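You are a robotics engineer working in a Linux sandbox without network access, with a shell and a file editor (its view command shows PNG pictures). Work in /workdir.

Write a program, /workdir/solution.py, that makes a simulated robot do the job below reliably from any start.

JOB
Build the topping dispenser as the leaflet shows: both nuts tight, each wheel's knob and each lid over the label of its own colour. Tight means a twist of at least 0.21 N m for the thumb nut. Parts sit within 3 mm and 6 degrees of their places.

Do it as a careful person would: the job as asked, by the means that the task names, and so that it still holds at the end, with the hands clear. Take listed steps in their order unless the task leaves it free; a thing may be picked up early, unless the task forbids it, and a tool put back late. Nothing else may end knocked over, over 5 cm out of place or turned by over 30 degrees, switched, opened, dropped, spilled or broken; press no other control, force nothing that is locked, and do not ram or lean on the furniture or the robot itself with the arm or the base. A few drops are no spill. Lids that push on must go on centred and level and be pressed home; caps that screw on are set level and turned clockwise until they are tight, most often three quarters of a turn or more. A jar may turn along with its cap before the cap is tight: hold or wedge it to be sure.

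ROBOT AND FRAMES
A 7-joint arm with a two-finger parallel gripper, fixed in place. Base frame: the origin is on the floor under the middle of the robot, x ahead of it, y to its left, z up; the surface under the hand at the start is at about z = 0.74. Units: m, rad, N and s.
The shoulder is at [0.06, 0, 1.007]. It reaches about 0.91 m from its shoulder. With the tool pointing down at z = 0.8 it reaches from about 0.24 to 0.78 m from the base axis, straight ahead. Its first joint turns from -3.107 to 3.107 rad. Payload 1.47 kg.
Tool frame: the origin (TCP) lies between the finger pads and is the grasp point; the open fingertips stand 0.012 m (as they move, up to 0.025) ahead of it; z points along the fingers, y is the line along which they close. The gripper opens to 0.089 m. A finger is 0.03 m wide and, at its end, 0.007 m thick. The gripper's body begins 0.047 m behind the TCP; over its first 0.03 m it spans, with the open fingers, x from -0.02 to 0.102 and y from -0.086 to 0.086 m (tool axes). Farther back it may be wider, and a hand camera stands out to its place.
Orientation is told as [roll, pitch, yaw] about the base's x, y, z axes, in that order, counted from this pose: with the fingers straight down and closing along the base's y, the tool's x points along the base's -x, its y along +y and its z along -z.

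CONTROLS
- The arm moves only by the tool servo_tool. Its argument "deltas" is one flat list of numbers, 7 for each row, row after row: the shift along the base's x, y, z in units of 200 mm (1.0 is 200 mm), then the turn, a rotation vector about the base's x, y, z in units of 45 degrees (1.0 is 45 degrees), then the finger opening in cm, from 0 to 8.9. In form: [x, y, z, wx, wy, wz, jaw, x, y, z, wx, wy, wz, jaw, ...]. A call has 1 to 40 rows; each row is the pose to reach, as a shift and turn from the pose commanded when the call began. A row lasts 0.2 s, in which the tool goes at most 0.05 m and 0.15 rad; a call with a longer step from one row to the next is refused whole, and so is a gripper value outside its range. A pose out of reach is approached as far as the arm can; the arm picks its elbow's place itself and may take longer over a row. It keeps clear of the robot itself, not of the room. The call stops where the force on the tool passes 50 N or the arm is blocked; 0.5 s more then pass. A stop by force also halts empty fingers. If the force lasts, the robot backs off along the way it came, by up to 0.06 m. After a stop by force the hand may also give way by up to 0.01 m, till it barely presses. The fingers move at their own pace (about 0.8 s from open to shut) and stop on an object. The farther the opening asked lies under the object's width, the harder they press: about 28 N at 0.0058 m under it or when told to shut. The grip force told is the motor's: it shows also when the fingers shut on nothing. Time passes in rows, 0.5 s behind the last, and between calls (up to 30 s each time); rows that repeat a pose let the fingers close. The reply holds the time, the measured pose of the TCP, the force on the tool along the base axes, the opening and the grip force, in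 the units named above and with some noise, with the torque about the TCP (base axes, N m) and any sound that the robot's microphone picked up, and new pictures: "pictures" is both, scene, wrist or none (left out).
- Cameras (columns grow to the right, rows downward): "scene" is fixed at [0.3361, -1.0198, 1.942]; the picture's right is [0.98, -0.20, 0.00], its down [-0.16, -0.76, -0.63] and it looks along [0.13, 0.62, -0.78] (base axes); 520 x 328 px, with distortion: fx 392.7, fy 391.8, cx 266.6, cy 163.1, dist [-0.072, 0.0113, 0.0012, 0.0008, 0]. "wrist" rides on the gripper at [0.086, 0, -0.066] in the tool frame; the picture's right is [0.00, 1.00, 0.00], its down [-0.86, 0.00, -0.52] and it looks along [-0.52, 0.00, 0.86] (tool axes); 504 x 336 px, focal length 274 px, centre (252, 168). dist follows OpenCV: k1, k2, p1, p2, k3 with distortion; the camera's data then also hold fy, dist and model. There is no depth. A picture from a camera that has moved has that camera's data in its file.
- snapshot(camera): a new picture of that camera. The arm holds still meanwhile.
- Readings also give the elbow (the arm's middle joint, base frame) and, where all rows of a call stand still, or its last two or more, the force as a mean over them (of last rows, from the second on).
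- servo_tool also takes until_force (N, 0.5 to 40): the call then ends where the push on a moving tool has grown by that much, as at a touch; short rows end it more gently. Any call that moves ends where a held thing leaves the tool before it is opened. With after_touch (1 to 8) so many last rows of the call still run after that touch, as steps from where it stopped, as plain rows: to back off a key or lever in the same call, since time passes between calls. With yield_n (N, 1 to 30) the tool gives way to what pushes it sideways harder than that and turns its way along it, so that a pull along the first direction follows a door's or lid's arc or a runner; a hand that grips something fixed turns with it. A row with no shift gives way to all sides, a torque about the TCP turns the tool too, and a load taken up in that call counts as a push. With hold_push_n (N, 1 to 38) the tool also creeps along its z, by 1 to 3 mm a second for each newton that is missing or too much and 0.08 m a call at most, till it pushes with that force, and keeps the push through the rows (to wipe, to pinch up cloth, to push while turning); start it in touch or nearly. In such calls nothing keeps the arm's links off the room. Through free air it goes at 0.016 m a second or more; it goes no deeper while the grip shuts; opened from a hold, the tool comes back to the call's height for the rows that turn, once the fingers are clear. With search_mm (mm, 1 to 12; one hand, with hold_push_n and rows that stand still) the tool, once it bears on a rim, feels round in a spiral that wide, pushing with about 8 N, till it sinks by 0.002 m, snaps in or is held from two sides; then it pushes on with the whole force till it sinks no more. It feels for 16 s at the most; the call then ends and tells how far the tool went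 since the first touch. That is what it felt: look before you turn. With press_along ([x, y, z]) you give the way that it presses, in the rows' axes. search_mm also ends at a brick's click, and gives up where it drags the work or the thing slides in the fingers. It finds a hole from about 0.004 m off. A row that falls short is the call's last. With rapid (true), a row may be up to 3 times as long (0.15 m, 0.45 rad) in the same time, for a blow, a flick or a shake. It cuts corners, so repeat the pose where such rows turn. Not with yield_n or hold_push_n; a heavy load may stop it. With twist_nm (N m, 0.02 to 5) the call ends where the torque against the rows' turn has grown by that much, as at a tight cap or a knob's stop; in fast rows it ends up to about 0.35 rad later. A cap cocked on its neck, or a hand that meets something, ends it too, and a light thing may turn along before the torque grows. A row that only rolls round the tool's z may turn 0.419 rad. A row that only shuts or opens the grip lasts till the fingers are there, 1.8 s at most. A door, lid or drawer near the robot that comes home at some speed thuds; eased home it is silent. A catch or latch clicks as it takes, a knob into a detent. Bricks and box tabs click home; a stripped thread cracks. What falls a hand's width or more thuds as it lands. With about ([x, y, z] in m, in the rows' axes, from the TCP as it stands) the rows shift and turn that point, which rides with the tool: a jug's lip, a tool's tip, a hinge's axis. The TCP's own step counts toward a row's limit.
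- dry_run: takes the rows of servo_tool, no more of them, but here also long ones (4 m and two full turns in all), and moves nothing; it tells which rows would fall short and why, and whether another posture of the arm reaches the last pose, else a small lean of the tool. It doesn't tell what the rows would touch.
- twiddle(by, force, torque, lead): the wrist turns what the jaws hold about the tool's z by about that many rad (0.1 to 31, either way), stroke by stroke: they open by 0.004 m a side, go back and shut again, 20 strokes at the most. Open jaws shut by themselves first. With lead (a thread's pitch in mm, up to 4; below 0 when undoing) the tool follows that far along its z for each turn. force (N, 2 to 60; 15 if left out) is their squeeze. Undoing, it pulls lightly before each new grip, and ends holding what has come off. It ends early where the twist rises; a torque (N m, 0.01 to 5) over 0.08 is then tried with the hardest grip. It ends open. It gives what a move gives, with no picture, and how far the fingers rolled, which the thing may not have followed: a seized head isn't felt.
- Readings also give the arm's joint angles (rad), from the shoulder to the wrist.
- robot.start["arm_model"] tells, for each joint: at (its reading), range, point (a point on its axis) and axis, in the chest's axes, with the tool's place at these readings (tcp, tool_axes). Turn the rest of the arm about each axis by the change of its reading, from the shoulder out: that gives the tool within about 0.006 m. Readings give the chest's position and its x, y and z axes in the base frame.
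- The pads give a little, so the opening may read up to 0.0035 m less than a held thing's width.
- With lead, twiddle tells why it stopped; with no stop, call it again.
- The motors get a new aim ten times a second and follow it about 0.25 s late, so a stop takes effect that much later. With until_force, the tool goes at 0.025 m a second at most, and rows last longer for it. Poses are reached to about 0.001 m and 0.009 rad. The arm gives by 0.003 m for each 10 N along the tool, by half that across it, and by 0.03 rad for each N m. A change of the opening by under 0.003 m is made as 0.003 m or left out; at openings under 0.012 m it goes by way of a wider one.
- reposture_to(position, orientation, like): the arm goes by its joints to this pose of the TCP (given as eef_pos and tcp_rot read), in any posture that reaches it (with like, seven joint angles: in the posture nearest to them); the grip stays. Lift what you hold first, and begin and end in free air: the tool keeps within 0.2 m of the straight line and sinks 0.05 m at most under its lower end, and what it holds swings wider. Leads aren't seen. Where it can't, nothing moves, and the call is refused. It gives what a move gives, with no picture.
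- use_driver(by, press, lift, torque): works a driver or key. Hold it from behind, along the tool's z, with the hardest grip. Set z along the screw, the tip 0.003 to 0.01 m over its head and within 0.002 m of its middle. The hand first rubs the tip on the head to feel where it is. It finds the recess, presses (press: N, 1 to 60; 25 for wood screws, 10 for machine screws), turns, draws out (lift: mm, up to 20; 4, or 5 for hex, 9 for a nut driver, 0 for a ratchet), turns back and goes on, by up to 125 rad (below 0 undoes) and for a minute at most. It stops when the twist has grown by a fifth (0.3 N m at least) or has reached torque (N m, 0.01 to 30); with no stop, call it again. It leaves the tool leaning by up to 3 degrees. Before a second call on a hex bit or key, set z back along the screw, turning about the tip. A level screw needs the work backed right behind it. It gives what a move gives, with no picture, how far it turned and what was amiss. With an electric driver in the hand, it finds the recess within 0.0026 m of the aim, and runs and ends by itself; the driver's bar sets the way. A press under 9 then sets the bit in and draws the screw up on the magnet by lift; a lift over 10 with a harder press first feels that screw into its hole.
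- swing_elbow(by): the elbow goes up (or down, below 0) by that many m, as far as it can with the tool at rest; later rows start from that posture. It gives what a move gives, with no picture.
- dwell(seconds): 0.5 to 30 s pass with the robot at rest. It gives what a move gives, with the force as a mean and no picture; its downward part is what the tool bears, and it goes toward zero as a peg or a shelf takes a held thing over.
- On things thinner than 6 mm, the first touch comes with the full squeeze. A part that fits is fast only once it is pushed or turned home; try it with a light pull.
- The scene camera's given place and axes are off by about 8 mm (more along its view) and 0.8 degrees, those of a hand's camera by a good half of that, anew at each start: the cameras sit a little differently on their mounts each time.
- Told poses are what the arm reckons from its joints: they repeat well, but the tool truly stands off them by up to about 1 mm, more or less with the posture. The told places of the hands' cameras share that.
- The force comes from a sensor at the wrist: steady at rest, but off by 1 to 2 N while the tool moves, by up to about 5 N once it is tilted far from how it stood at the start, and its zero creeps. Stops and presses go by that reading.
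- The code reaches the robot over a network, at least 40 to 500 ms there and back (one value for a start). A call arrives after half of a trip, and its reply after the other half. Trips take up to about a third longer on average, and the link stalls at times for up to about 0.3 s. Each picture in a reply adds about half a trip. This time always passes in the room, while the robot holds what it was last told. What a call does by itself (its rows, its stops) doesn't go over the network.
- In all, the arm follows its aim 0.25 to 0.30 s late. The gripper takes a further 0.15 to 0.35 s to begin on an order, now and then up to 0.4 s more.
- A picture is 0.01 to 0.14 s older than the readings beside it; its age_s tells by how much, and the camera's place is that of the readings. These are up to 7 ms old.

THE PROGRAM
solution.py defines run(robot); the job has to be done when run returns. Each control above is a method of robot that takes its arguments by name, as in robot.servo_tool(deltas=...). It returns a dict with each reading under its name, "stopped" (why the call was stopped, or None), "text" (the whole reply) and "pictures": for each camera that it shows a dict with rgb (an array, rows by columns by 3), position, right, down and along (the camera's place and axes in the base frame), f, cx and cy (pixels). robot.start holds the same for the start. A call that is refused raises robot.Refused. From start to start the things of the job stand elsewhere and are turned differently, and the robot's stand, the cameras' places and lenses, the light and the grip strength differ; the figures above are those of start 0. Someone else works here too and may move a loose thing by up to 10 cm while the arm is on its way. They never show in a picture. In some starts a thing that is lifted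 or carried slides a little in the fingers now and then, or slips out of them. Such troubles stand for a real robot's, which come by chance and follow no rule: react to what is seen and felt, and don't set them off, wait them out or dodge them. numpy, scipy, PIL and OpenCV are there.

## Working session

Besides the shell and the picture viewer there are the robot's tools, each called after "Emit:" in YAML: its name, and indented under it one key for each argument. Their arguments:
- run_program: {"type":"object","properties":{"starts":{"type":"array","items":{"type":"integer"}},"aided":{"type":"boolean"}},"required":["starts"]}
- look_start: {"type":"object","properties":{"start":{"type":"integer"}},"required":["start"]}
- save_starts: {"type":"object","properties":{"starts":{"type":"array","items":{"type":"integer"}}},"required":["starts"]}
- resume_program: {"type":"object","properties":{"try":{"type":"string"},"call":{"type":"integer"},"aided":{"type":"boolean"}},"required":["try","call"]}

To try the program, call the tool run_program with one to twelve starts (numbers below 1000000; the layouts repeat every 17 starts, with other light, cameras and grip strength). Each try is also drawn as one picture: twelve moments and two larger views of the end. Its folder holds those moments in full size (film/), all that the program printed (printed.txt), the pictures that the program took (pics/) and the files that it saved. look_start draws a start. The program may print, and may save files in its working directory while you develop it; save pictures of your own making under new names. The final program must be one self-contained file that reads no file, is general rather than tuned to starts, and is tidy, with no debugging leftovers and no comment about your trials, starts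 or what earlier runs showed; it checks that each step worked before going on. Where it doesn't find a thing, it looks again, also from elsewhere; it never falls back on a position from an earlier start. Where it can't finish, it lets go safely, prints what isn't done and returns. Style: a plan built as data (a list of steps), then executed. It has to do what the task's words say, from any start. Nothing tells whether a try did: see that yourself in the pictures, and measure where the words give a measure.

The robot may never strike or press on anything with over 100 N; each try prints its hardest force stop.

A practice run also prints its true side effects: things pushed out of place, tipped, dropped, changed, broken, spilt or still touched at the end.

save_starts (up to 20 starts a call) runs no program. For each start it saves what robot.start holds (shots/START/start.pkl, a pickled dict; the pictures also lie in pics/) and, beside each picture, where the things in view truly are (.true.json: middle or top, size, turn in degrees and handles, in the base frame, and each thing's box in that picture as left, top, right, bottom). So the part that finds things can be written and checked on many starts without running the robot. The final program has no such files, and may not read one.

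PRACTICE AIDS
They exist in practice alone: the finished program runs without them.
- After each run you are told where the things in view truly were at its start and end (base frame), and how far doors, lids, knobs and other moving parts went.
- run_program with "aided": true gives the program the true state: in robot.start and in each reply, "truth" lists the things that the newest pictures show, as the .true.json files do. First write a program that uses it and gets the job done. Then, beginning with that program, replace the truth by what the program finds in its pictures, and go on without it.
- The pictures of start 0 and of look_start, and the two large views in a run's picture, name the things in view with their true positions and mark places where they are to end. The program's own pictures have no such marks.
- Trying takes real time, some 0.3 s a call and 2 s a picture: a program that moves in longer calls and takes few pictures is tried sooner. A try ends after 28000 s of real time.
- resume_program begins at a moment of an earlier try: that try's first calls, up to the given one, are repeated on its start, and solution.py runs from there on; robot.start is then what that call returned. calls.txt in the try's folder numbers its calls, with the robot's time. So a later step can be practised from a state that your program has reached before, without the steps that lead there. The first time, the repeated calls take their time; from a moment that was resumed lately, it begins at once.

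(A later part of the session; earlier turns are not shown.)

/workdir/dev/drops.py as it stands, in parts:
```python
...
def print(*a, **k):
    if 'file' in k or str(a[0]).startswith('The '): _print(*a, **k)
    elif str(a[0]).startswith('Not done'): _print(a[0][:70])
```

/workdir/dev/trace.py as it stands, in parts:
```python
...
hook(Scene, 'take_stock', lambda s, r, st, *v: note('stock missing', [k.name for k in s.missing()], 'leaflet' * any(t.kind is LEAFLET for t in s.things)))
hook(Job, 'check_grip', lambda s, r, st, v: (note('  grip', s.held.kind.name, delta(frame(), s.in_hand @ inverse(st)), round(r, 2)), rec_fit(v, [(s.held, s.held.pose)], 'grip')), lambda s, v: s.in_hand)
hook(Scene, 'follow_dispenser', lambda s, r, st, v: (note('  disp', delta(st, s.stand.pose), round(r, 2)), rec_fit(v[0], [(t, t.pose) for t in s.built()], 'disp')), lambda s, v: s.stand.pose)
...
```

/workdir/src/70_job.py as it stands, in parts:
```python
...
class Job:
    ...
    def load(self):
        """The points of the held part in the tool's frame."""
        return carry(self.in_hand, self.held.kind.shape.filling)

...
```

```bash
cd /workdir && sed -i 's/delta(frame(), s.in_hand @ inverse(st)), round(r, 2))/delta(frame(), s.in_hand @ inverse(st)), bool(r))/' dev/trace.py && for s in 105 120 121; do echo == $s; cut -c1-230 runs/015_start$s/note.txt; done; head -5 runs/015_start107/note.txt runs/015_start136/note.txt | cut -c1-200; grep -h "felt" runs/015_*/note.txt
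```

```text
== 105
[0]   straighten [0.475, 0.005, 0.075, 1.794, 0.0, 1.34, -2.59]
[20] cal 0.86 [-0.6 -2.6 11.2] [-0.1 -0.2 -0.3] (571.2,12.2,738.5) yaw -92.9 tilt 0.0
[22]   !! servo_tool 50.8 [0.5799, 0.0112, 0.7788] contact_force: [-1.9, 0.2, 2.5] | torque: [-0.03, -0.04, -0.03] | opening: 0.02 | joints allow a turn about the tool's z of: [3.665, -3.665] | stops so far: 1, the hardest at 50 N
[22]   feel short 9.3 [ 0.7  0.7 -9.3] [ 0.  -0.1  0.1] contact_force: [-1.9, 0.2, 2.5] | torque: [-0.03, -0.04, -0.03] | opening: 0.02 | joints allow a turn about the tool's z of: [3.665, -3.665] | stops so far: 1, the hardest at
[23]   !! servo_tool 52.3 [0.5801, 0.0114, 0.8488] contact_force: [-0.2, 0.0, -0.3] | torque: [0.01, -0.04, 0.0] | opening: 0.02 | joints allow a turn about the tool's z of: [3.665, -3.142] | stops so far: 1, the hardest at 50 N
[23] felt [-0.  -0.   1.3] [0. 0. 0.]
[23] cal 0.85 [-0.2 -1.9 10.2] [-0.1 -0.2 -0.5] (571.3,12.2,739.8) yaw -92.8 tilt 0.0
[24]   !! servo_tool 59.4 [0.2717, 0.5074, 1.0498] contact_force: [0.2, -0.1, 0.5] | torque: [0.01, 0.0, 0.01] | opening: 0.02 | joints allow a turn about the tool's z of: [4.712, -1.396] | stops so far: 1, the hardest at 50 N
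[25]   !! servo_tool 61.2 [0.2713, 0.5079, 1.0497] contact_force: [-0.2, -0.2, -0.2] | mean force: [-0.21, -0.16, -0.06] | torque: [0.04, -0.01, 0.0] | opening: 0.0888 | joints allow a turn about the tool's z of: [4.712, -1.396] |
[26]   !! servo_tool 62.3 [0.2712, 0.5079, 1.0497] contact_force: [-0.4, -0.1, 0.0] | mean force: [-0.22, -0.14, -0.02] | torque: [0.02, -0.06, -0.01] | opening: 0.0888 | joints allow a turn about the tool's z of: [4.712, -1.396] 
[27]   !! servo_tool 64.5 [0.4463, 0.3911, 1.0495] contact_force: [0.1, 0.1, 0.0] | torque: [-0.01, 0.02, 0.01] | opening: 0.0888 | joints allow a turn about the tool's z of: [4.712, -1.396] | stops so far: 1, the hardest at 50 N
[28]   !! servo_tool 65.6 [0.4462, 0.3911, 1.0496] contact_force: [-0.2, 0.0, 0.0] | mean force: [-0.12, -0.01, -0.01] | torque: [0.01, -0.02, 0.0] | opening: 0.0888 | joints allow a turn about the tool's z of: [4.712, -1.396] | s
[29]   !! servo_tool 67.8 [0.5645, 0.2187, 1.0495] contact_force: [-0.7, -0.1, 0.0] | torque: [0.03, -0.09, -0.02] | opening: 0.0888 | joints allow a turn about the tool's z of: [4.887, -1.396] | stops so far: 1, the hardest at 50
[30]   !! servo_tool 68.8 [0.5646, 0.2184, 1.0498] contact_force: [-0.5, 0.2, 0.3] | mean force: [-0.15, 0.06, 0.06] | torque: [-0.02, -0.05, -0.01] | opening: 0.0888 | joints allow a turn about the tool's z of: [4.887, -1.396] | 
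[31]   !! servo_tool 71.1 [0.6103, 0.0128, 1.0502] contact_force: [-0.2, 0.0, -0.4] | torque: [0.03, -0.03, 0.0] | opening: 0.0888 | joints allow a turn about the tool's z of: [4.887, -1.222] | stops so far: 1, the hardest at 50 N
[32]   !! servo_tool 72.1 [0.6102, 0.0132, 1.0504] contact_force: [0.0, 0.0, 0.0] | mean force: [-0.18, 0.07, -0.16] | torque: [0.01, 0.0, 0.01] | opening: 0.0888 | joints allow a turn about the tool's z of: [4.887, -1.222] | stop
[33]   !! servo_tool 75.1 [0.5753, -0.1929, 1.0499] contact_force: [-0.2, 0.0, 0.1] | torque: [0.02, -0.04, 0.0] | opening: 0.0888 | joints allow a turn about the tool's z of: [4.887, -1.222] | stops so far: 1, the hardest at 50 N
[34]   !! servo_tool 76.9 [0.5745, -0.1939, 1.0499] contact_force: [-0.3, 0.0, 0.2] | mean force: [-0.2, 0.0, 0.08] | torque: [0.01, -0.04, 0.0] | opening: 0.0888 | joints allow a turn about the tool's z of: [4.887, -1.222] | stop
[35]   !! servo_tool 79.1 [0.4647, -0.3724, 1.0502] contact_force: [-0.1, 0.2, 0.1] | torque: [-0.02, -0.02, 0.0] | opening: 0.0888 | joints allow a turn about the tool's z of: [5.236, -1.222] | stops so far: 1, the hardest at 50 
[36]   !! servo_tool 80.2 [0.4645, -0.3724, 1.05] contact_force: [-0.3, 0.1, 0.2] | mean force: [-0.27, 0.09, -0.07] | torque: [-0.01, -0.05, 0.0] | opening: 0.0888 | joints allow a turn about the tool's z of: [5.236, -1.222] | st
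[37]   !! servo_tool 85.6 [0.3642, -0.5119, 1.0498] contact_force: [-0.5, 1.0, -0.2] | torque: [-0.14, -0.08, 0.01] | opening: 0.0888 | joints allow a turn about the tool's z of: [2.793, -3.84] | stops so far: 1, the hardest at 50
[38]   !! servo_tool 87.9 [0.3215, -0.551, 1.0501] contact_force: [0.5, 0.2, 0.0] | torque: [-0.02, 0.05, -0.01] | opening: 0.0888 | joints allow a turn about the tool's z of: [1.92, -4.712] | stops so far: 1, the hardest at 50 N
[39]   !! servo_tool 88.9 [0.3212, -0.5512, 1.0503] contact_force: [-0.1, -0.1, -0.1] | mean force: [-0.19, 0.0, -0.13] | torque: [0.0, -0.02, 0.01] | opening: 0.0888 | joints allow a turn about the tool's z of: [1.92, -4.712] | s
[39]   straighten [-0.318, 0.717, -1.201, 1.246, 0.476, 1.463, 1.316]
[40]   !! servo_tool 90.4 [0.3215, -0.5506, 1.1093] contact_force: [-0.3, -0.2, -0.1] | torque: [0.02, -0.04, 0.0] | opening: 0.0888 | joints allow a turn about the tool's z of: [1.92, -4.538] | stops so far: 1, the hardest at 50 
[41]   !! reposture_to 92.7 [0.2956, -0.4968, 1.1098] contact_force: [0.0, 0.2, 0.0] | torque: [-0.04, 0.0, 0.0] | opening: 0.0888 | stops so far: 1, the hardest at 50 N
[42]   !! servo_tool 95.7 [0.5083, -0.413, 1.0501] contact_force: [0.3, 0.4, -0.7] | torque: [-0.07, 0.04, 0.0] | opening: 0.0888 | joints allow a turn about the tool's z of: [1.396, -4.887] | stops so far: 1, the hardest at 50 N
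[43]   !! servo_tool 96.7 [0.5083, -0.4131, 1.0502] contact_force: [-0.3, 0.2, -0.1] | mean force: [-0.31, 0.07, -0.11] | torque: [-0.03, -0.05, 0.02] | opening: 0.0888 | joints allow a turn about the tool's z of: [1.396, -4.887] 
[44]   !! servo_tool 99.7 [0.6303, -0.2164, 1.0495] contact_force: [-0.2, -0.1, -0.1] | torque: [0.0, -0.05, 0.02] | opening: 0.0888 | joints allow a turn about the tool's z of: [1.396, -5.061] | stops so far: 1, the hardest at 50
[45]   !! servo_tool 101.5 [0.631, -0.2154, 1.0496] contact_force: [-0.5, 0.0, -0.1] | mean force: [-0.34, 0.11, -0.18] | torque: [-0.01, -0.08, 0.02] | opening: 0.0888 | joints allow a turn about the tool's z of: [1.396, -5.061] 
[46]   !! servo_tool 103.7 [0.6702, 0.0159, 1.0499] contact_force: [-0.6, -0.2, -0.3] | torque: [0.01, -0.09, 0.02] | opening: 0.0888 | joints allow a turn about the tool's z of: [1.396, -5.061] | stops so far: 1, the hardest at 5
[47]   !! servo_tool 104.8 [0.6702, 0.0159, 1.05] contact_force: [-0.3, 0.2, -0.4] | mean force: [-0.23, 0.02, -0.21] | torque: [-0.04, -0.05, 0.01] | opening: 0.0888 | joints allow a turn about the tool's z of: [1.396, -5.061] | 
[48]   !! servo_tool 107.0 [0.6205, 0.2422, 1.0503] contact_force: [-0.1, -0.2, -0.2] | torque: [0.02, -0.05, 0.01] | opening: 0.0888 | joints allow a turn about the tool's z of: [1.222, -5.061] | stops so far: 1, the hardest at 5
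[49]   !! servo_tool 108.0 [0.6201, 0.2425, 1.0501] contact_force: [-0.3, -0.1, -0.3] | mean force: [-0.29, -0.11, -0.24] | torque: [0.01, -0.06, 0.01] | opening: 0.0888 | joints allow a turn about the tool's z of: [1.222, -5.061]
[50]   !! servo_tool 111.0 [0.4891, 0.4342, 1.05] contact_force: [-0.3, -0.1, -0.3] | torque: [0.01, -0.07, 0.0] | opening: 0.0888 | joints allow a turn about the tool's z of: [1.222, -5.061] | stops so far: 1, the hardest at 50 N
[51]   !! servo_tool 112.8 [0.4883, 0.4349, 1.0498] contact_force: [-0.3, 0.0, -0.1] | mean force: [-0.12, -0.03, -0.25] | torque: [0.0, -0.05, 0.01] | opening: 0.0888 | joints allow a turn about the tool's z of: [1.222, -5.061] |
[51] stock missing [] leaflet
[51] MOUNT crumb tray 0 t 112.8
[51]  pick crumb tray (513.9,-298.6,739.8) yaw 89.1 tilt 0.0 cost 0.0 w 0.058 polar [-0.582  0.543  0.769  1.005  0.     0.   ]
[52]   !! servo_tool 131.3 [0.4635, -0.3489, 0.8698] contact_force: [-0.2, -0.4, 0.7] | torque: [0.05, -0.04, 0.0] | opening: 0.0669 | joints allow a turn about the tool's z of: [2.269, -4.538] | stops so far: 1, the hardest at 50
[53]   !! servo_tool 132.3 [0.463, -0.3483, 0.8685] contact_force: [-0.3, 0.3, -0.1] | mean force: [-0.14, 0.14, -0.13] | torque: [-0.04, -0.04, 0.01] | opening: 0.0669 | joints allow a turn about the tool's z of: [2.269, -4.538] 
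[54]   !! servo_tool 134.5 [0.5132, -0.299, 0.8383] contact_force: [0.0, 0.0, -0.2] | torque: [0.01, 0.0, 0.0] | opening: 0.0669 | joints allow a turn about the tool's z of: [2.094, -4.712] | stops so far: 1, the hardest at 50 N
[55]   !! servo_tool 135.6 [0.5132, -0.299, 0.8384] contact_force: [-0.2, 0.0, 0.0] | mean force: [-0.1, 0.03, -0.16] | torque: [0.0, -0.03, 0.01] | opening: 0.0669 | joints allow a turn about the tool's z of: [2.094, -4.712] | st
[55]   fit crumb tray [ 1.4  2.  -0. ] [-0.  -0.  -0.1] 0.71 | in stand (311.9,-44.4,-0.0) yaw -178.2 tilt 0.0
[56]   !! servo_tool 140.4 [0.512, -0.297, 0.7687] contact_force: [-0.2, 0.1, 0.2] | torque: [-0.02, -0.04, 0.01] | opening: 0.0669 | joints allow a turn about the tool's z of: [2.618, -4.712] | stops so far: 1, the hardest at 50 
[56]   feel short 0.2 [-0.2 -0.  -0.2] [-0.  -0.1 -0. ] contact_force: [-0.2, 0.1, 0.2] | torque: [-0.02, -0.04, 0.01] | opening: 0.0669 | joints allow a turn about the tool's z of: [2.618, -4.712] | stops so far: 1, the hardest a
[57]   !! servo_tool 141.8 [0.512, -0.297, 0.7688] contact_force: [-0.6, -0.1, 0.0] | mean force: [-0.24, 0.17, 0.34] | torque: [-0.05, -0.06, -0.01] | opening: 0.0579 | joints allow a turn about the tool's z of: [2.618, -4.712] |
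[58]   !! servo_tool 143.0 [0.5119, -0.2965, 0.8139] contact_force: [-0.1, -0.1, -1.0] | torque: [0.01, -0.01, 0.0] | opening: 0.0579 | joints allow a turn about the tool's z of: [2.618, -4.712] | stops so far: 1, the hardest at 5
[58]   picked 0.0579 [-0.745, 0.436, 0.178, 1.936, -0.105, 0.78, 1.077]
[59]   !! servo_tool 164.6 [0.5795, 0.0121, 0.8128] contact_force: [-0.2, 0.3, -0.7] | torque: [-0.05, -0.03, 0.01] | opening: 0.0579 | joints allow a turn about the tool's z of: [1.396, -5.411] | stops so far: 1, the hardest at 5
[60]   !! servo_tool 165.6 [0.5794, 0.0121, 0.8133] contact_force: [-0.2, 0.1, -0.9] | mean force: [-0.16, 0.13, -0.86] | torque: [-0.01, -0.02, 0.0] | opening: 0.0579 | joints allow a turn about the tool's z of: [1.396, -5.411] |
== 120
[0]   straighten [1.707, -0.562, -1.377, 1.824, -0.557, 1.457, -2.707]
[16] cal 0.84 [ 1.8 -0.6  0.7] [ 0.   0.5 -0.4] (501.3,-23.4,739.4) yaw -85.7 tilt 0.0
[18]   !! servo_tool 39.0 [0.51, -0.0226, 0.7789] contact_force: [-0.1, 0.2, -0.2] | torque: [-0.03, -0.02, 0.0] | opening: 0.0202 | joints allow a turn about the tool's z of: [3.84, -3.84] | stops so far: 1, the hardest at 50 N |
[18]   feel short 8.5 [ 0.7 -0.2 -8.5] [ 0.   0.1 -0. ] contact_force: [-0.1, 0.2, -0.2] | torque: [-0.03, -0.02, 0.0] | opening: 0.0202 | joints allow a turn about the tool's z of: [3.84, -3.84] | stops so far: 1, the hardest at 
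[19]   !! servo_tool 40.2 [0.5097, -0.0226, 0.8486] contact_force: [0.2, 0.3, -0.3] | torque: [-0.04, 0.04, 0.0] | opening: 0.0202 | joints allow a turn about the tool's z of: [2.967, -3.142] | stops so far: 1, the hardest at 50 N
[19] felt [ 0.  -0.   0.5] [0. 0. 0.]
[19] cal 0.84 [ 1.8 -0.5  0.3] [ 0.   0.5 -0.4] (501.3,-23.4,739.9) yaw -85.7 tilt 0.0
[20]   !! servo_tool 47.2 [0.2777, -0.5701, 1.0497] contact_force: [-0.1, -0.3, -0.4] | torque: [0.02, 0.0, -0.02] | opening: 0.0202 | joints allow a turn about the tool's z of: [1.92, -4.712] | stops so far: 1, the hardest at 50 
[21]   !! servo_tool 49.1 [0.2777, -0.5701, 1.0502] contact_force: [0.2, 0.6, -0.4] | mean force: [0.12, 0.61, -0.36] | torque: [-0.09, 0.03, 0.01] | opening: 0.0889 | joints allow a turn about the tool's z of: [1.92, -4.712] | st
[22]   !! servo_tool 49.9 [0.2777, -0.5701, 1.0502] contact_force: [0.1, 0.6, -0.3] | mean force: [0.11, 0.61, -0.35] | torque: [-0.09, 0.03, 0.02] | opening: 0.0889 | joints allow a turn about the tool's z of: [1.92, -4.712] | st
[23]   !! servo_tool 51.8 [0.4754, -0.4467, 1.05] contact_force: [-0.3, 0.4, -0.5] | torque: [-0.08, -0.02, 0.01] | opening: 0.0889 | joints allow a turn about the tool's z of: [1.571, -4.887] | stops so far: 1, the hardest at 50 
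[24]   !! servo_tool 52.7 [0.4759, -0.4464, 1.0499] contact_force: [0.3, 0.4, -0.1] | mean force: [0.28, 0.39, -0.09] | torque: [-0.06, 0.04, 0.0] | opening: 0.0889 | joints allow a turn about the tool's z of: [1.571, -4.887] | st
[25]   !! servo_tool 54.6 [0.6124, -0.2585, 1.0498] contact_force: [0.4, 0.1, 0.0] | torque: [-0.03, 0.07, -0.01] | opening: 0.0889 | joints allow a turn about the tool's z of: [1.571, -4.887] | stops so far: 1, the hardest at 50 
[26]   !! servo_tool 55.5 [0.6127, -0.2578, 1.0495] contact_force: [0.4, 0.3, -0.1] | mean force: [0.41, 0.28, -0.02] | torque: [-0.05, 0.06, -0.01] | opening: 0.0889 | joints allow a turn about the tool's z of: [1.571, -4.887] | 
[27]   !! servo_tool 57.4 [0.6692, -0.0332, 1.0499] contact_force: [0.6, 0.7, -0.5] | torque: [-0.13, 0.08, -0.03] | opening: 0.0889 | joints allow a turn about the tool's z of: [1.396, -4.887] | stops so far: 1, the hardest at 50
[28]   !! servo_tool 58.2 [0.6697, -0.0322, 1.0496] contact_force: [0.2, 0.5, -0.2] | mean force: [0.13, 0.39, -0.25] | torque: [-0.07, 0.02, -0.02] | opening: 0.0889 | joints allow a turn about the tool's z of: [1.396, -4.887] | 
[29]   !! servo_tool 60.1 [0.6376, 0.1984, 1.0499] contact_force: [-0.1, 0.1, -0.5] | torque: [-0.04, -0.03, 0.01] | opening: 0.0889 | joints allow a turn about the tool's z of: [1.396, -4.887] | stops so far: 1, the hardest at 50
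[30]   !! servo_tool 61.0 [0.6374, 0.1983, 1.0497] contact_force: [0.3, 0.1, -0.6] | mean force: [0.34, 0.08, -0.63] | torque: [-0.03, 0.03, -0.01] | opening: 0.0889 | joints allow a turn about the tool's z of: [1.396, -4.887] | s
[31]   !! servo_tool 62.9 [0.5207, 0.3992, 1.05] contact_force: [0.3, 0.5, -0.3] | torque: [-0.07, 0.03, -0.01] | opening: 0.0889 | joints allow a turn about the tool's z of: [1.396, -5.061] | stops so far: 1, the hardest at 50 N
[32]   !! servo_tool 63.8 [0.5203, 0.3997, 1.0499] contact_force: [0.0, 0.7, -0.2] | mean force: [0.04, 0.73, -0.23] | torque: [-0.11, 0.0, -0.03] | opening: 0.0889 | joints allow a turn about the tool's z of: [1.396, -5.061] | st
[33]   !! servo_tool 68.9 [0.3615, 0.4772, 1.0501] contact_force: [0.3, 0.3, -0.4] | torque: [-0.05, 0.04, 0.0] | opening: 0.0889 | joints allow a turn about the tool's z of: [3.84, -2.793] | stops so far: 1, the hardest at 50 N
[34]   !! servo_tool 71.0 [0.31, 0.49, 1.0502] contact_force: [0.1, 0.2, 0.2] | torque: [-0.03, 0.0, 0.01] | opening: 0.0889 | joints allow a turn about the tool's z of: [4.712, -2.094] | stops so far: 1, the hardest at 50 N
[35]   !! servo_tool 71.8 [0.3101, 0.49, 1.0501] contact_force: [0.1, 0.2, 0.2] | mean force: [0.09, 0.25, 0.19] | torque: [-0.03, 0.02, 0.01] | opening: 0.0889 | joints allow a turn about the tool's z of: [4.712, -2.094] | stops 
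[36]   !! servo_tool 73.7 [0.4748, 0.3608, 1.0504] contact_force: [-0.5, 0.8, -0.2] | torque: [-0.13, -0.06, -0.01] | opening: 0.0889 | joints allow a turn about the tool's z of: [4.712, -2.094] | stops so far: 1, the hardest at 5
[37]   !! servo_tool 74.6 [0.4751, 0.3605, 1.0499] contact_force: [0.0, 0.6, -0.2] | mean force: [-0.06, 0.58, -0.23] | torque: [-0.09, 0.0, 0.02] | opening: 0.0889 | joints allow a turn about the tool's z of: [4.712, -2.094] | st
[38]   !! servo_tool 76.5 [0.5809, 0.1794, 1.0504] contact_force: [0.3, 0.7, 0.3] | torque: [-0.1, 0.04, 0.01] | opening: 0.0889 | joints allow a turn about the tool's z of: [4.712, -1.396] | stops so far: 1, the hardest at 50 N
[39]   !! servo_tool 77.3 [0.5801, 0.1785, 1.0501] contact_force: [0.1, 0.1, -0.1] | mean force: [0.5, 0.28, 0.02] | torque: [-0.01, 0.01, 0.0] | opening: 0.0889 | joints allow a turn about the tool's z of: [4.712, -1.396] | stops
[40]   !! servo_tool 79.3 [0.6091, -0.0287, 1.0499] contact_force: [-0.1, 0.7, 0.0] | torque: [-0.1, -0.02, -0.01] | opening: 0.0889 | joints allow a turn about the tool's z of: [4.712, -1.396] | stops so far: 1, the hardest at 50
[41]   !! servo_tool 80.1 [0.6091, -0.0285, 1.0501] contact_force: [-0.1, 0.3, -0.2] | mean force: [-0.01, 0.34, -0.15] | torque: [-0.04, -0.01, -0.01] | opening: 0.0889 | joints allow a turn about the tool's z of: [4.712, -1.396]
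[42]   !! servo_tool 82.0 [0.5579, -0.2328, 1.0499] contact_force: [-0.2, 0.7, -0.4] | torque: [-0.09, -0.04, -0.01] | opening: 0.0889 | joints allow a turn about the tool's z of: [4.712, -1.396] | stops so far: 1, the hardest at 
[43]   !! servo_tool 82.9 [0.5583, -0.2332, 1.0504] contact_force: [0.1, 0.5, 0.0] | mean force: [0.12, 0.44, 0.06] | torque: [-0.07, 0.02, -0.01] | opening: 0.0889 | joints allow a turn about the tool's z of: [4.712, -1.396] | st
[44]   !! servo_tool 84.8 [0.4354, -0.4026, 1.0501] contact_force: [-0.4, 0.0, 0.2] | torque: [0.0, -0.04, 0.0] | opening: 0.0889 | joints allow a turn about the tool's z of: [4.887, -1.396] | stops so far: 1, the hardest at 50 N
[45]   !! servo_tool 85.7 [0.4354, -0.4027, 1.0499] contact_force: [0.2, -0.3, 0.2] | mean force: [0.15, -0.32, 0.13] | torque: [0.03, 0.04, 0.01] | opening: 0.0889 | joints allow a turn about the tool's z of: [4.887, -1.396] | st
[45] stock missing [] leaflet
[45] MOUNT crumb tray 0 t 85.7
[45]  pick crumb tray (487.9,-381.5,739.9) yaw 97.3 tilt 0.0 cost 0.0 w 0.058 polar [-0.728  0.573  0.769  0.715 -0.     0.   ]
[46]   !! servo_tool 103.1 [0.4444, -0.4384, 0.8688] contact_force: [-0.9, 0.9, -0.3] | torque: [-0.16, -0.15, 0.02] | opening: 0.067 | joints allow a turn about the tool's z of: [2.967, -3.84] | stops so far: 1, the hardest at 50
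[47]   !! servo_tool 104.0 [0.4445, -0.4382, 0.8685] contact_force: [0.2, 0.3, 0.1] | mean force: [0.16, 0.36, 0.17] | torque: [-0.05, 0.03, 0.0] | opening: 0.067 | joints allow a turn about the tool's z of: [2.967, -3.84] | stops
[48]   !! servo_tool 105.1 [0.4875, -0.3819, 0.8388] contact_force: [-0.5, 0.2, -0.4] | torque: [-0.04, -0.06, 0.0] | opening: 0.067 | joints allow a turn about the tool's z of: [2.967, -4.363] | stops so far: 1, the hardest at 50
[49]   !! servo_tool 106.0 [0.488, -0.3812, 0.8391] contact_force: [-0.3, 0.4, -0.3] | mean force: [-0.29, 0.46, -0.15] | torque: [-0.07, -0.04, 0.0] | opening: 0.067 | joints allow a turn about the tool's z of: [2.967, -4.363] | 
[49]   fit crumb tray [-0.1 -0.4 -0. ] [0.  0.  0.1] 0.75 | in stand (356.2,-40.0,-0.0) yaw -176.9 tilt 0.0
[50]   !! servo_tool 109.7 [0.4887, -0.3816, 0.7687] contact_force: [-0.1, 0.4, -0.3] | torque: [-0.06, -0.02, -0.01] | opening: 0.067 | joints allow a turn about the tool's z of: [2.967, -4.363] | stops so far: 1, the hardest at 
[50]   feel short 0.1 [ 0.1 -0.5 -0.1] [0.1 0.2 0.2] contact_force: [-0.1, 0.4, -0.3] | torque: [-0.06, -0.02, -0.01] | opening: 0.067 | joints allow a turn about the tool's z of: [2.967, -4.363] | stops so far: 1, the hardest at 
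[51]   !! servo_tool 111.2 [0.4888, -0.3816, 0.7689] contact_force: [-0.1, 0.3, -0.1] | mean force: [-0.13, 0.45, -0.09] | torque: [-0.19, -0.06, -0.01] | opening: 0.058 | joints allow a turn about the tool's z of: [2.967, -4.363]
[52]   !! servo_tool 112.2 [0.4883, -0.3812, 0.8134] contact_force: [0.7, 0.3, -0.9] | torque: [-0.05, 0.09, -0.01] | opening: 0.058 | joints allow a turn about the tool's z of: [2.967, -4.363] | stops so far: 1, the hardest at 50
[52]   picked 0.058 [-0.527, 0.536, -0.227, 1.789, 0.155, 0.833, 0.616]
[53]   !! servo_tool 113.8 [0.4755, -0.3297, 0.8134] contact_force: [0.2, 0.5, -0.9] | torque: [-0.07, 0.04, 0.0] | opening: 0.058 | joints allow a turn about the tool's z of: [2.793, -4.538] | stops so far: 1, the hardest at 50 N
[54]   !! servo_tool 134.4 [0.5096, -0.0229, 0.8134] contact_force: [0.0, 0.7, -0.7] | torque: [-0.09, 0.0, 0.0] | opening: 0.058 | joints allow a turn about the tool's z of: [1.745, -5.236] | stops so far: 1, the hardest at 50 N
[55]   !! servo_tool 135.2 [0.5097, -0.0229, 0.8138] contact_force: [0.0, 0.6, -0.7] | mean force: [0.0, 0.61, -0.71] | torque: [-0.09, 0.0, 0.0] | opening: 0.058 | joints allow a turn about the tool's z of: [1.745, -5.236] | stop
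== 121
[0]   straighten [-1.761, -0.822, 1.107, 2.112, 0.716, 1.499, 2.257]
[16] cal 0.88 [-1.   1.9 -3.8] [0.2 0.1 0.1] (592.1,-20.7,739.4) yaw -77.3 tilt 0.0
[18]   feel short 8.8 [ 0.7  0.3 -8.8] [ 0.1 -0.1  0. ] contact_force: [0.2, -0.1, 0.8] | torque: [0.01, 0.04, 0.0] | opening: 0.0203 | joints allow a turn about the tool's z of: [3.665, -3.665] | stopped in row 7: the force on th
[19] felt [-0.  -0.   0.8] [0. 0. 0.]
[19] cal 0.87 [-0.9  2.3 -4.3] [0.2 0.1 0. ] (592.1,-20.6,740.2) yaw -77.2 tilt 0.0
[35]   straighten [0.014, 0.469, 1.285, 1.581, -0.257, 1.325, -1.396]
[47] stock missing [] leaflet
[47] MOUNT crumb tray 0 t 89.3
[47]  pick crumb tray (439.9,-63.2,740.2) yaw 96.3 tilt 0.0 cost 0.0 w 0.058 polar [-0.165  0.385  0.769  1.296 -0.    -0.   ]
[51]   fit crumb tray [-0.  -0.4  0. ] [ 0.   0.  -0.2] 0.8 | in stand (8.0,-157.5,-0.0) yaw 173.3 tilt 0.0
[52]   feel short 0.1 [ 0.2 -0.4 -0.1] [-0.2  0.3  0.1] contact_force: [0.4, -0.4, 0.0] | torque: [0.06, 0.06, 0.01] | opening: 0.0668 | joints allow a turn about the tool's z of: [1.92, -4.363]
[54]   picked 0.0581 [0.094, -0.002, -0.257, 2.543, -0.007, 0.604, 1.311]
[56] TROUBLE a move ended early: stopped in row 5: the force on the tool changed by as much as was asked; the commanded pose now lies on the row's line, as far along as the tool got
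[56]  RECOVER crumb tray (564.9,-29.6,813.0) yaw -78.3 tilt 0.2 0.0581
==> runs/015_start107/note.txt <==
[0]   straighten [1.243, 0.049, 0.007, 1.911, -0.002, 1.18, -1.894]
[10]   straighten [0.878, 0.367, 1.614, 1.803, -0.175, 1.269, -1.436]
[12] TROUBLE reposture_to was refused: it found no way there; nothing moved
[12]  RECOVER None (-302.6,344.3,1110.5) yaw -132.7 tilt 12.5 0.0888
[12]   straighten [0.93, 0.349, 1.602, 1.62, -0.155, 1.436, -1.429]

==> runs/015_start136/note.txt <==
[0]   straighten [1.126, -0.204, 0.012, 1.963, 0.003, 1.382, -2.005]
[10]   straighten [0.763, 0.222, 1.541, 1.808, -0.019, 1.253, -1.55]
[12] TROUBLE reposture_to was refused: it found no way there; nothing moved
[12]  RECOVER None (-264.2,380.2,1110.5) yaw -139.0 tilt 12.4 0.0888
[12]   straighten [0.82, 0.225, 1.517, 1.625, -0.023, 1.424, -1.522]
[23] felt [-0.  -0.   1.3] [0. 0. 0.]
[19] felt [-0.  -0.   0.3] [0. 0. 0.]
[19] felt [ 0.  -0.   0.5] [0. 0. 0.]
[19] felt [-0.  -0.   0.8] [0. 0. 0.]
[19] felt [ 0.  0. -1.] [0. 0. 0.]
[23] felt [ 0.  -0.   0.2] [0. 0. 0.]
[19] felt [-0.  -0.   0.8] [0. 0. 0.]
[19] felt [-0.  -0.   0.2] [0. 0. 0.]
[27] felt [ 0.  -0.   0.3] [0. 0. 0.]
[23] felt [ 0.   0.  -0.1] [0. 0. 0.]
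```

```bash
cd /workdir && cat > dev/calls.py <<'EOF'
"""python dev/calls.py RUN a b | RUN stops"""
import sys,pickle,numpy as np
np.set_printoptions(precision=3,suppress=True,linewidth=200)
L=[l for l in pickle.load(open(f'/workdir/runs/{sys.argv[1]}/log.pkl','rb')) if 'reply' in l]
for l in L:
    r=l['reply']
    if (r.get('stopped') and 'until_force' not in l['kw'] and l['name']!='twiddle') if sys.argv[2]=='stops' else int(sys.argv[2])<=l['n']<=int(sys.argv[3]):
        kw={k:(len(v)//7 if k=='deltas' else v) for k,v in l['kw'].items() if k not in('position','orientation','like','press_along')}
        print(l['n'],l['name'][:6],kw,f"t{r['time_s']:.0f}",np.array(r['eef_pos']),np.round(r['tcp_rot'],2),'F',np.round(r['contact_force'],1),'op',r['opening'],'q',np.round(r['joint angles'],2),(r.get('stopped') or '')[:110])
EOF
python dev/calls.py 015_start105 stops; python dev/calls.py 015_start120 stops; echo; python dev/calls.py 015_start107 0 12; echo; python dev/calls.py 015_start136 0 12
```

```text
0 start {} t0 [0.215 0.464 0.992] [ 0. -0.  0.] F [0. 0. 0.] op 0.0888 q [ 1.24  0.05  0.01  1.91 -0.    1.18 -1.89] 
1 servo_ {'deltas': 3} t1 [0.215 0.464 1.11 ] [ 0. -0.  0.] F [ 0.1  0.1 -0.3] op 0.0888 q [ 1.22  0.05  0.03  1.58 -0.    1.52 -1.89] 
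2 repost {} t2 [0.215 0.464 1.11 ] [ 0.   -0.   -0.33] F [0.  0.1 0.1] op 0.0888 q [ 1.22  0.05  0.03  1.57 -0.    1.52 -1.57] 
3 servo_ {'deltas': 7} t4 [0.09  0.499 1.05 ] [ 0.07  0.21 -0.04] F [0.1 0.1 0.2] op 0.0888 q [ 1.26  0.03  0.15  1.79  0.22  1.28 -1.74] 
4 servo_ {'deltas': 1, 'pictures': 'wrist'} t5 [0.09  0.499 1.05 ] [ 0.07  0.21 -0.04] F [ 0.3 -0.1  0.1] op 0.0888 q [ 1.26  0.03  0.15  1.79  0.22  1.28 -1.74] 
5 servo_ {'deltas': 6} t7 [-0.123  0.465  1.05 ] [0.07 0.21 0.39] F [-0.1  0.2  0.2] op 0.0888 q [ 1.45  0.03  0.41  1.8   0.22  1.28 -1.73] 
6 servo_ {'deltas': 1, 'pictures': 'wrist'} t8 [-0.123  0.465  1.05 ] [0.07 0.21 0.39] F [ 0.1 -0.1  0.1] op 0.0888 q [ 1.45  0.03  0.41  1.8   0.22  1.28 -1.73] 
7 servo_ {'deltas': 11} t12 [0.299 0.44  1.05 ] [ 0.08  0.21 -0.48] F [ 0.  -0.3 -0.1] op 0.0888 q [ 0.94  0.02  0.04  1.8   0.23  1.27 -1.74] 
8 servo_ {'deltas': 1, 'pictures': 'wrist'} t12 [0.298 0.44  1.05 ] [ 0.08  0.21 -0.48] F [-0.1  0.   0.3] op 0.0888 q [ 0.94  0.02  0.04  1.81  0.23  1.27 -1.74] 
9 servo_ {'deltas': 17} t18 [-0.303  0.344  1.05 ] [0.07 0.2  0.83] F [0.  0.2 0. ] op 0.0888 q [ 0.88  0.37  1.61  1.8  -0.18  1.27 -1.44] 
10 servo_ {'deltas': 1, 'pictures': 'wrist'} t18 [-0.303  0.344  1.05 ] [0.07 0.21 0.83] F [-0.1  0.1 -0.1] op 0.0888 q [ 0.88  0.37  1.61  1.8  -0.18  1.27 -1.44] 
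11 servo_ {'deltas': 2} t20 [-0.303  0.344  1.111] [0.07 0.21 0.83] F [ 0.1 -0.1  0.1] op 0.0888 q [ 0.93  0.35  1.6   1.62 -0.16  1.44 -1.43] 

0 start {} t0 [0.235 0.381 1.07 ] [0. 0. 0.] F [0. 0. 0.] op 0.0888 q [ 1.13 -0.2   0.01  1.96  0.    1.38 -2.  ] 
1 servo_ {'deltas': 2} t1 [0.235 0.38  1.11 ] [0. 0. 0.] F [ 0.1  0.  -0.2] op 0.0888 q [ 1.12 -0.19  0.02  1.84  0.    1.5  -2.01] 
2 repost {} t2 [0.234 0.381 1.11 ] [-0.    0.   -0.44] F [-0.1  0.   0. ] op 0.0888 q [ 1.08 -0.19  0.06  1.84  0.01  1.5  -1.58] 
3 servo_ {'deltas': 7} t4 [0.144 0.493 1.05 ] [ 0.08  0.21 -0.15] F [0.  0.  0.6] op 0.0888 q [ 1.15  0.02  0.16  1.8   0.22  1.27 -1.74] 
4 servo_ {'deltas': 1, 'pictures': 'wrist'} t5 [0.144 0.493 1.05 ] [ 0.08  0.21 -0.15] F [-0.2  0.   0.1] op 0.0888 q [ 1.15  0.02  0.16  1.8   0.22  1.27 -1.74] 
5 servo_ {'deltas': 6} t7 [-0.073  0.482  1.05 ] [0.07 0.21 0.28] F [ 0.   0.1 -0.8] op 0.0888 q [ 1.34  0.02  0.41  1.8   0.21  1.27 -1.72] 
6 servo_ {'deltas': 1, 'pictures': 'wrist'} t8 [-0.073  0.482  1.05 ] [0.07 0.21 0.28] F [ 0.1  0.2 -0.1] op 0.0888 q [ 1.34  0.02  0.41  1.8   0.21  1.27 -1.73] 
7 servo_ {'deltas': 11} t11 [0.344 0.412 1.05 ] [ 0.07  0.21 -0.59] F [-0.4 -0.1  0.1] op 0.0888 q [ 0.84  0.03  0.03  1.79  0.22  1.28 -1.74] 
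8 servo_ {'deltas': 1, 'pictures': 'wrist'} t12 [0.344 0.412 1.05 ] [ 0.07  0.21 -0.59] F [-0.2  0.1  0.1] op 0.0888 q [ 0.84  0.03  0.03  1.8   0.22  1.28 -1.74] 
9 servo_ {'deltas': 17} t17 [-0.264  0.381  1.05 ] [0.07 0.2  0.72] F [ 0.  -0.1 -0.1] op 0.0888 q [ 0.76  0.22  1.54  1.81 -0.02  1.25 -1.55] 
10 servo_ {'deltas': 1, 'pictures': 'wrist'} t18 [-0.264  0.381  1.05 ] [0.07 0.21 0.72] F [ 0.1 -0.1 -0.1] op 0.0888 q [ 0.76  0.22  1.54  1.81 -0.02  1.25 -1.55] 
11 servo_ {'deltas': 2} t20 [-0.264  0.38   1.111] [0.07 0.2  0.72] F [ 0.   0.  -0.1] op 0.0888 q [ 0.82  0.22  1.52  1.62 -0.02  1.42 -1.52] 
```

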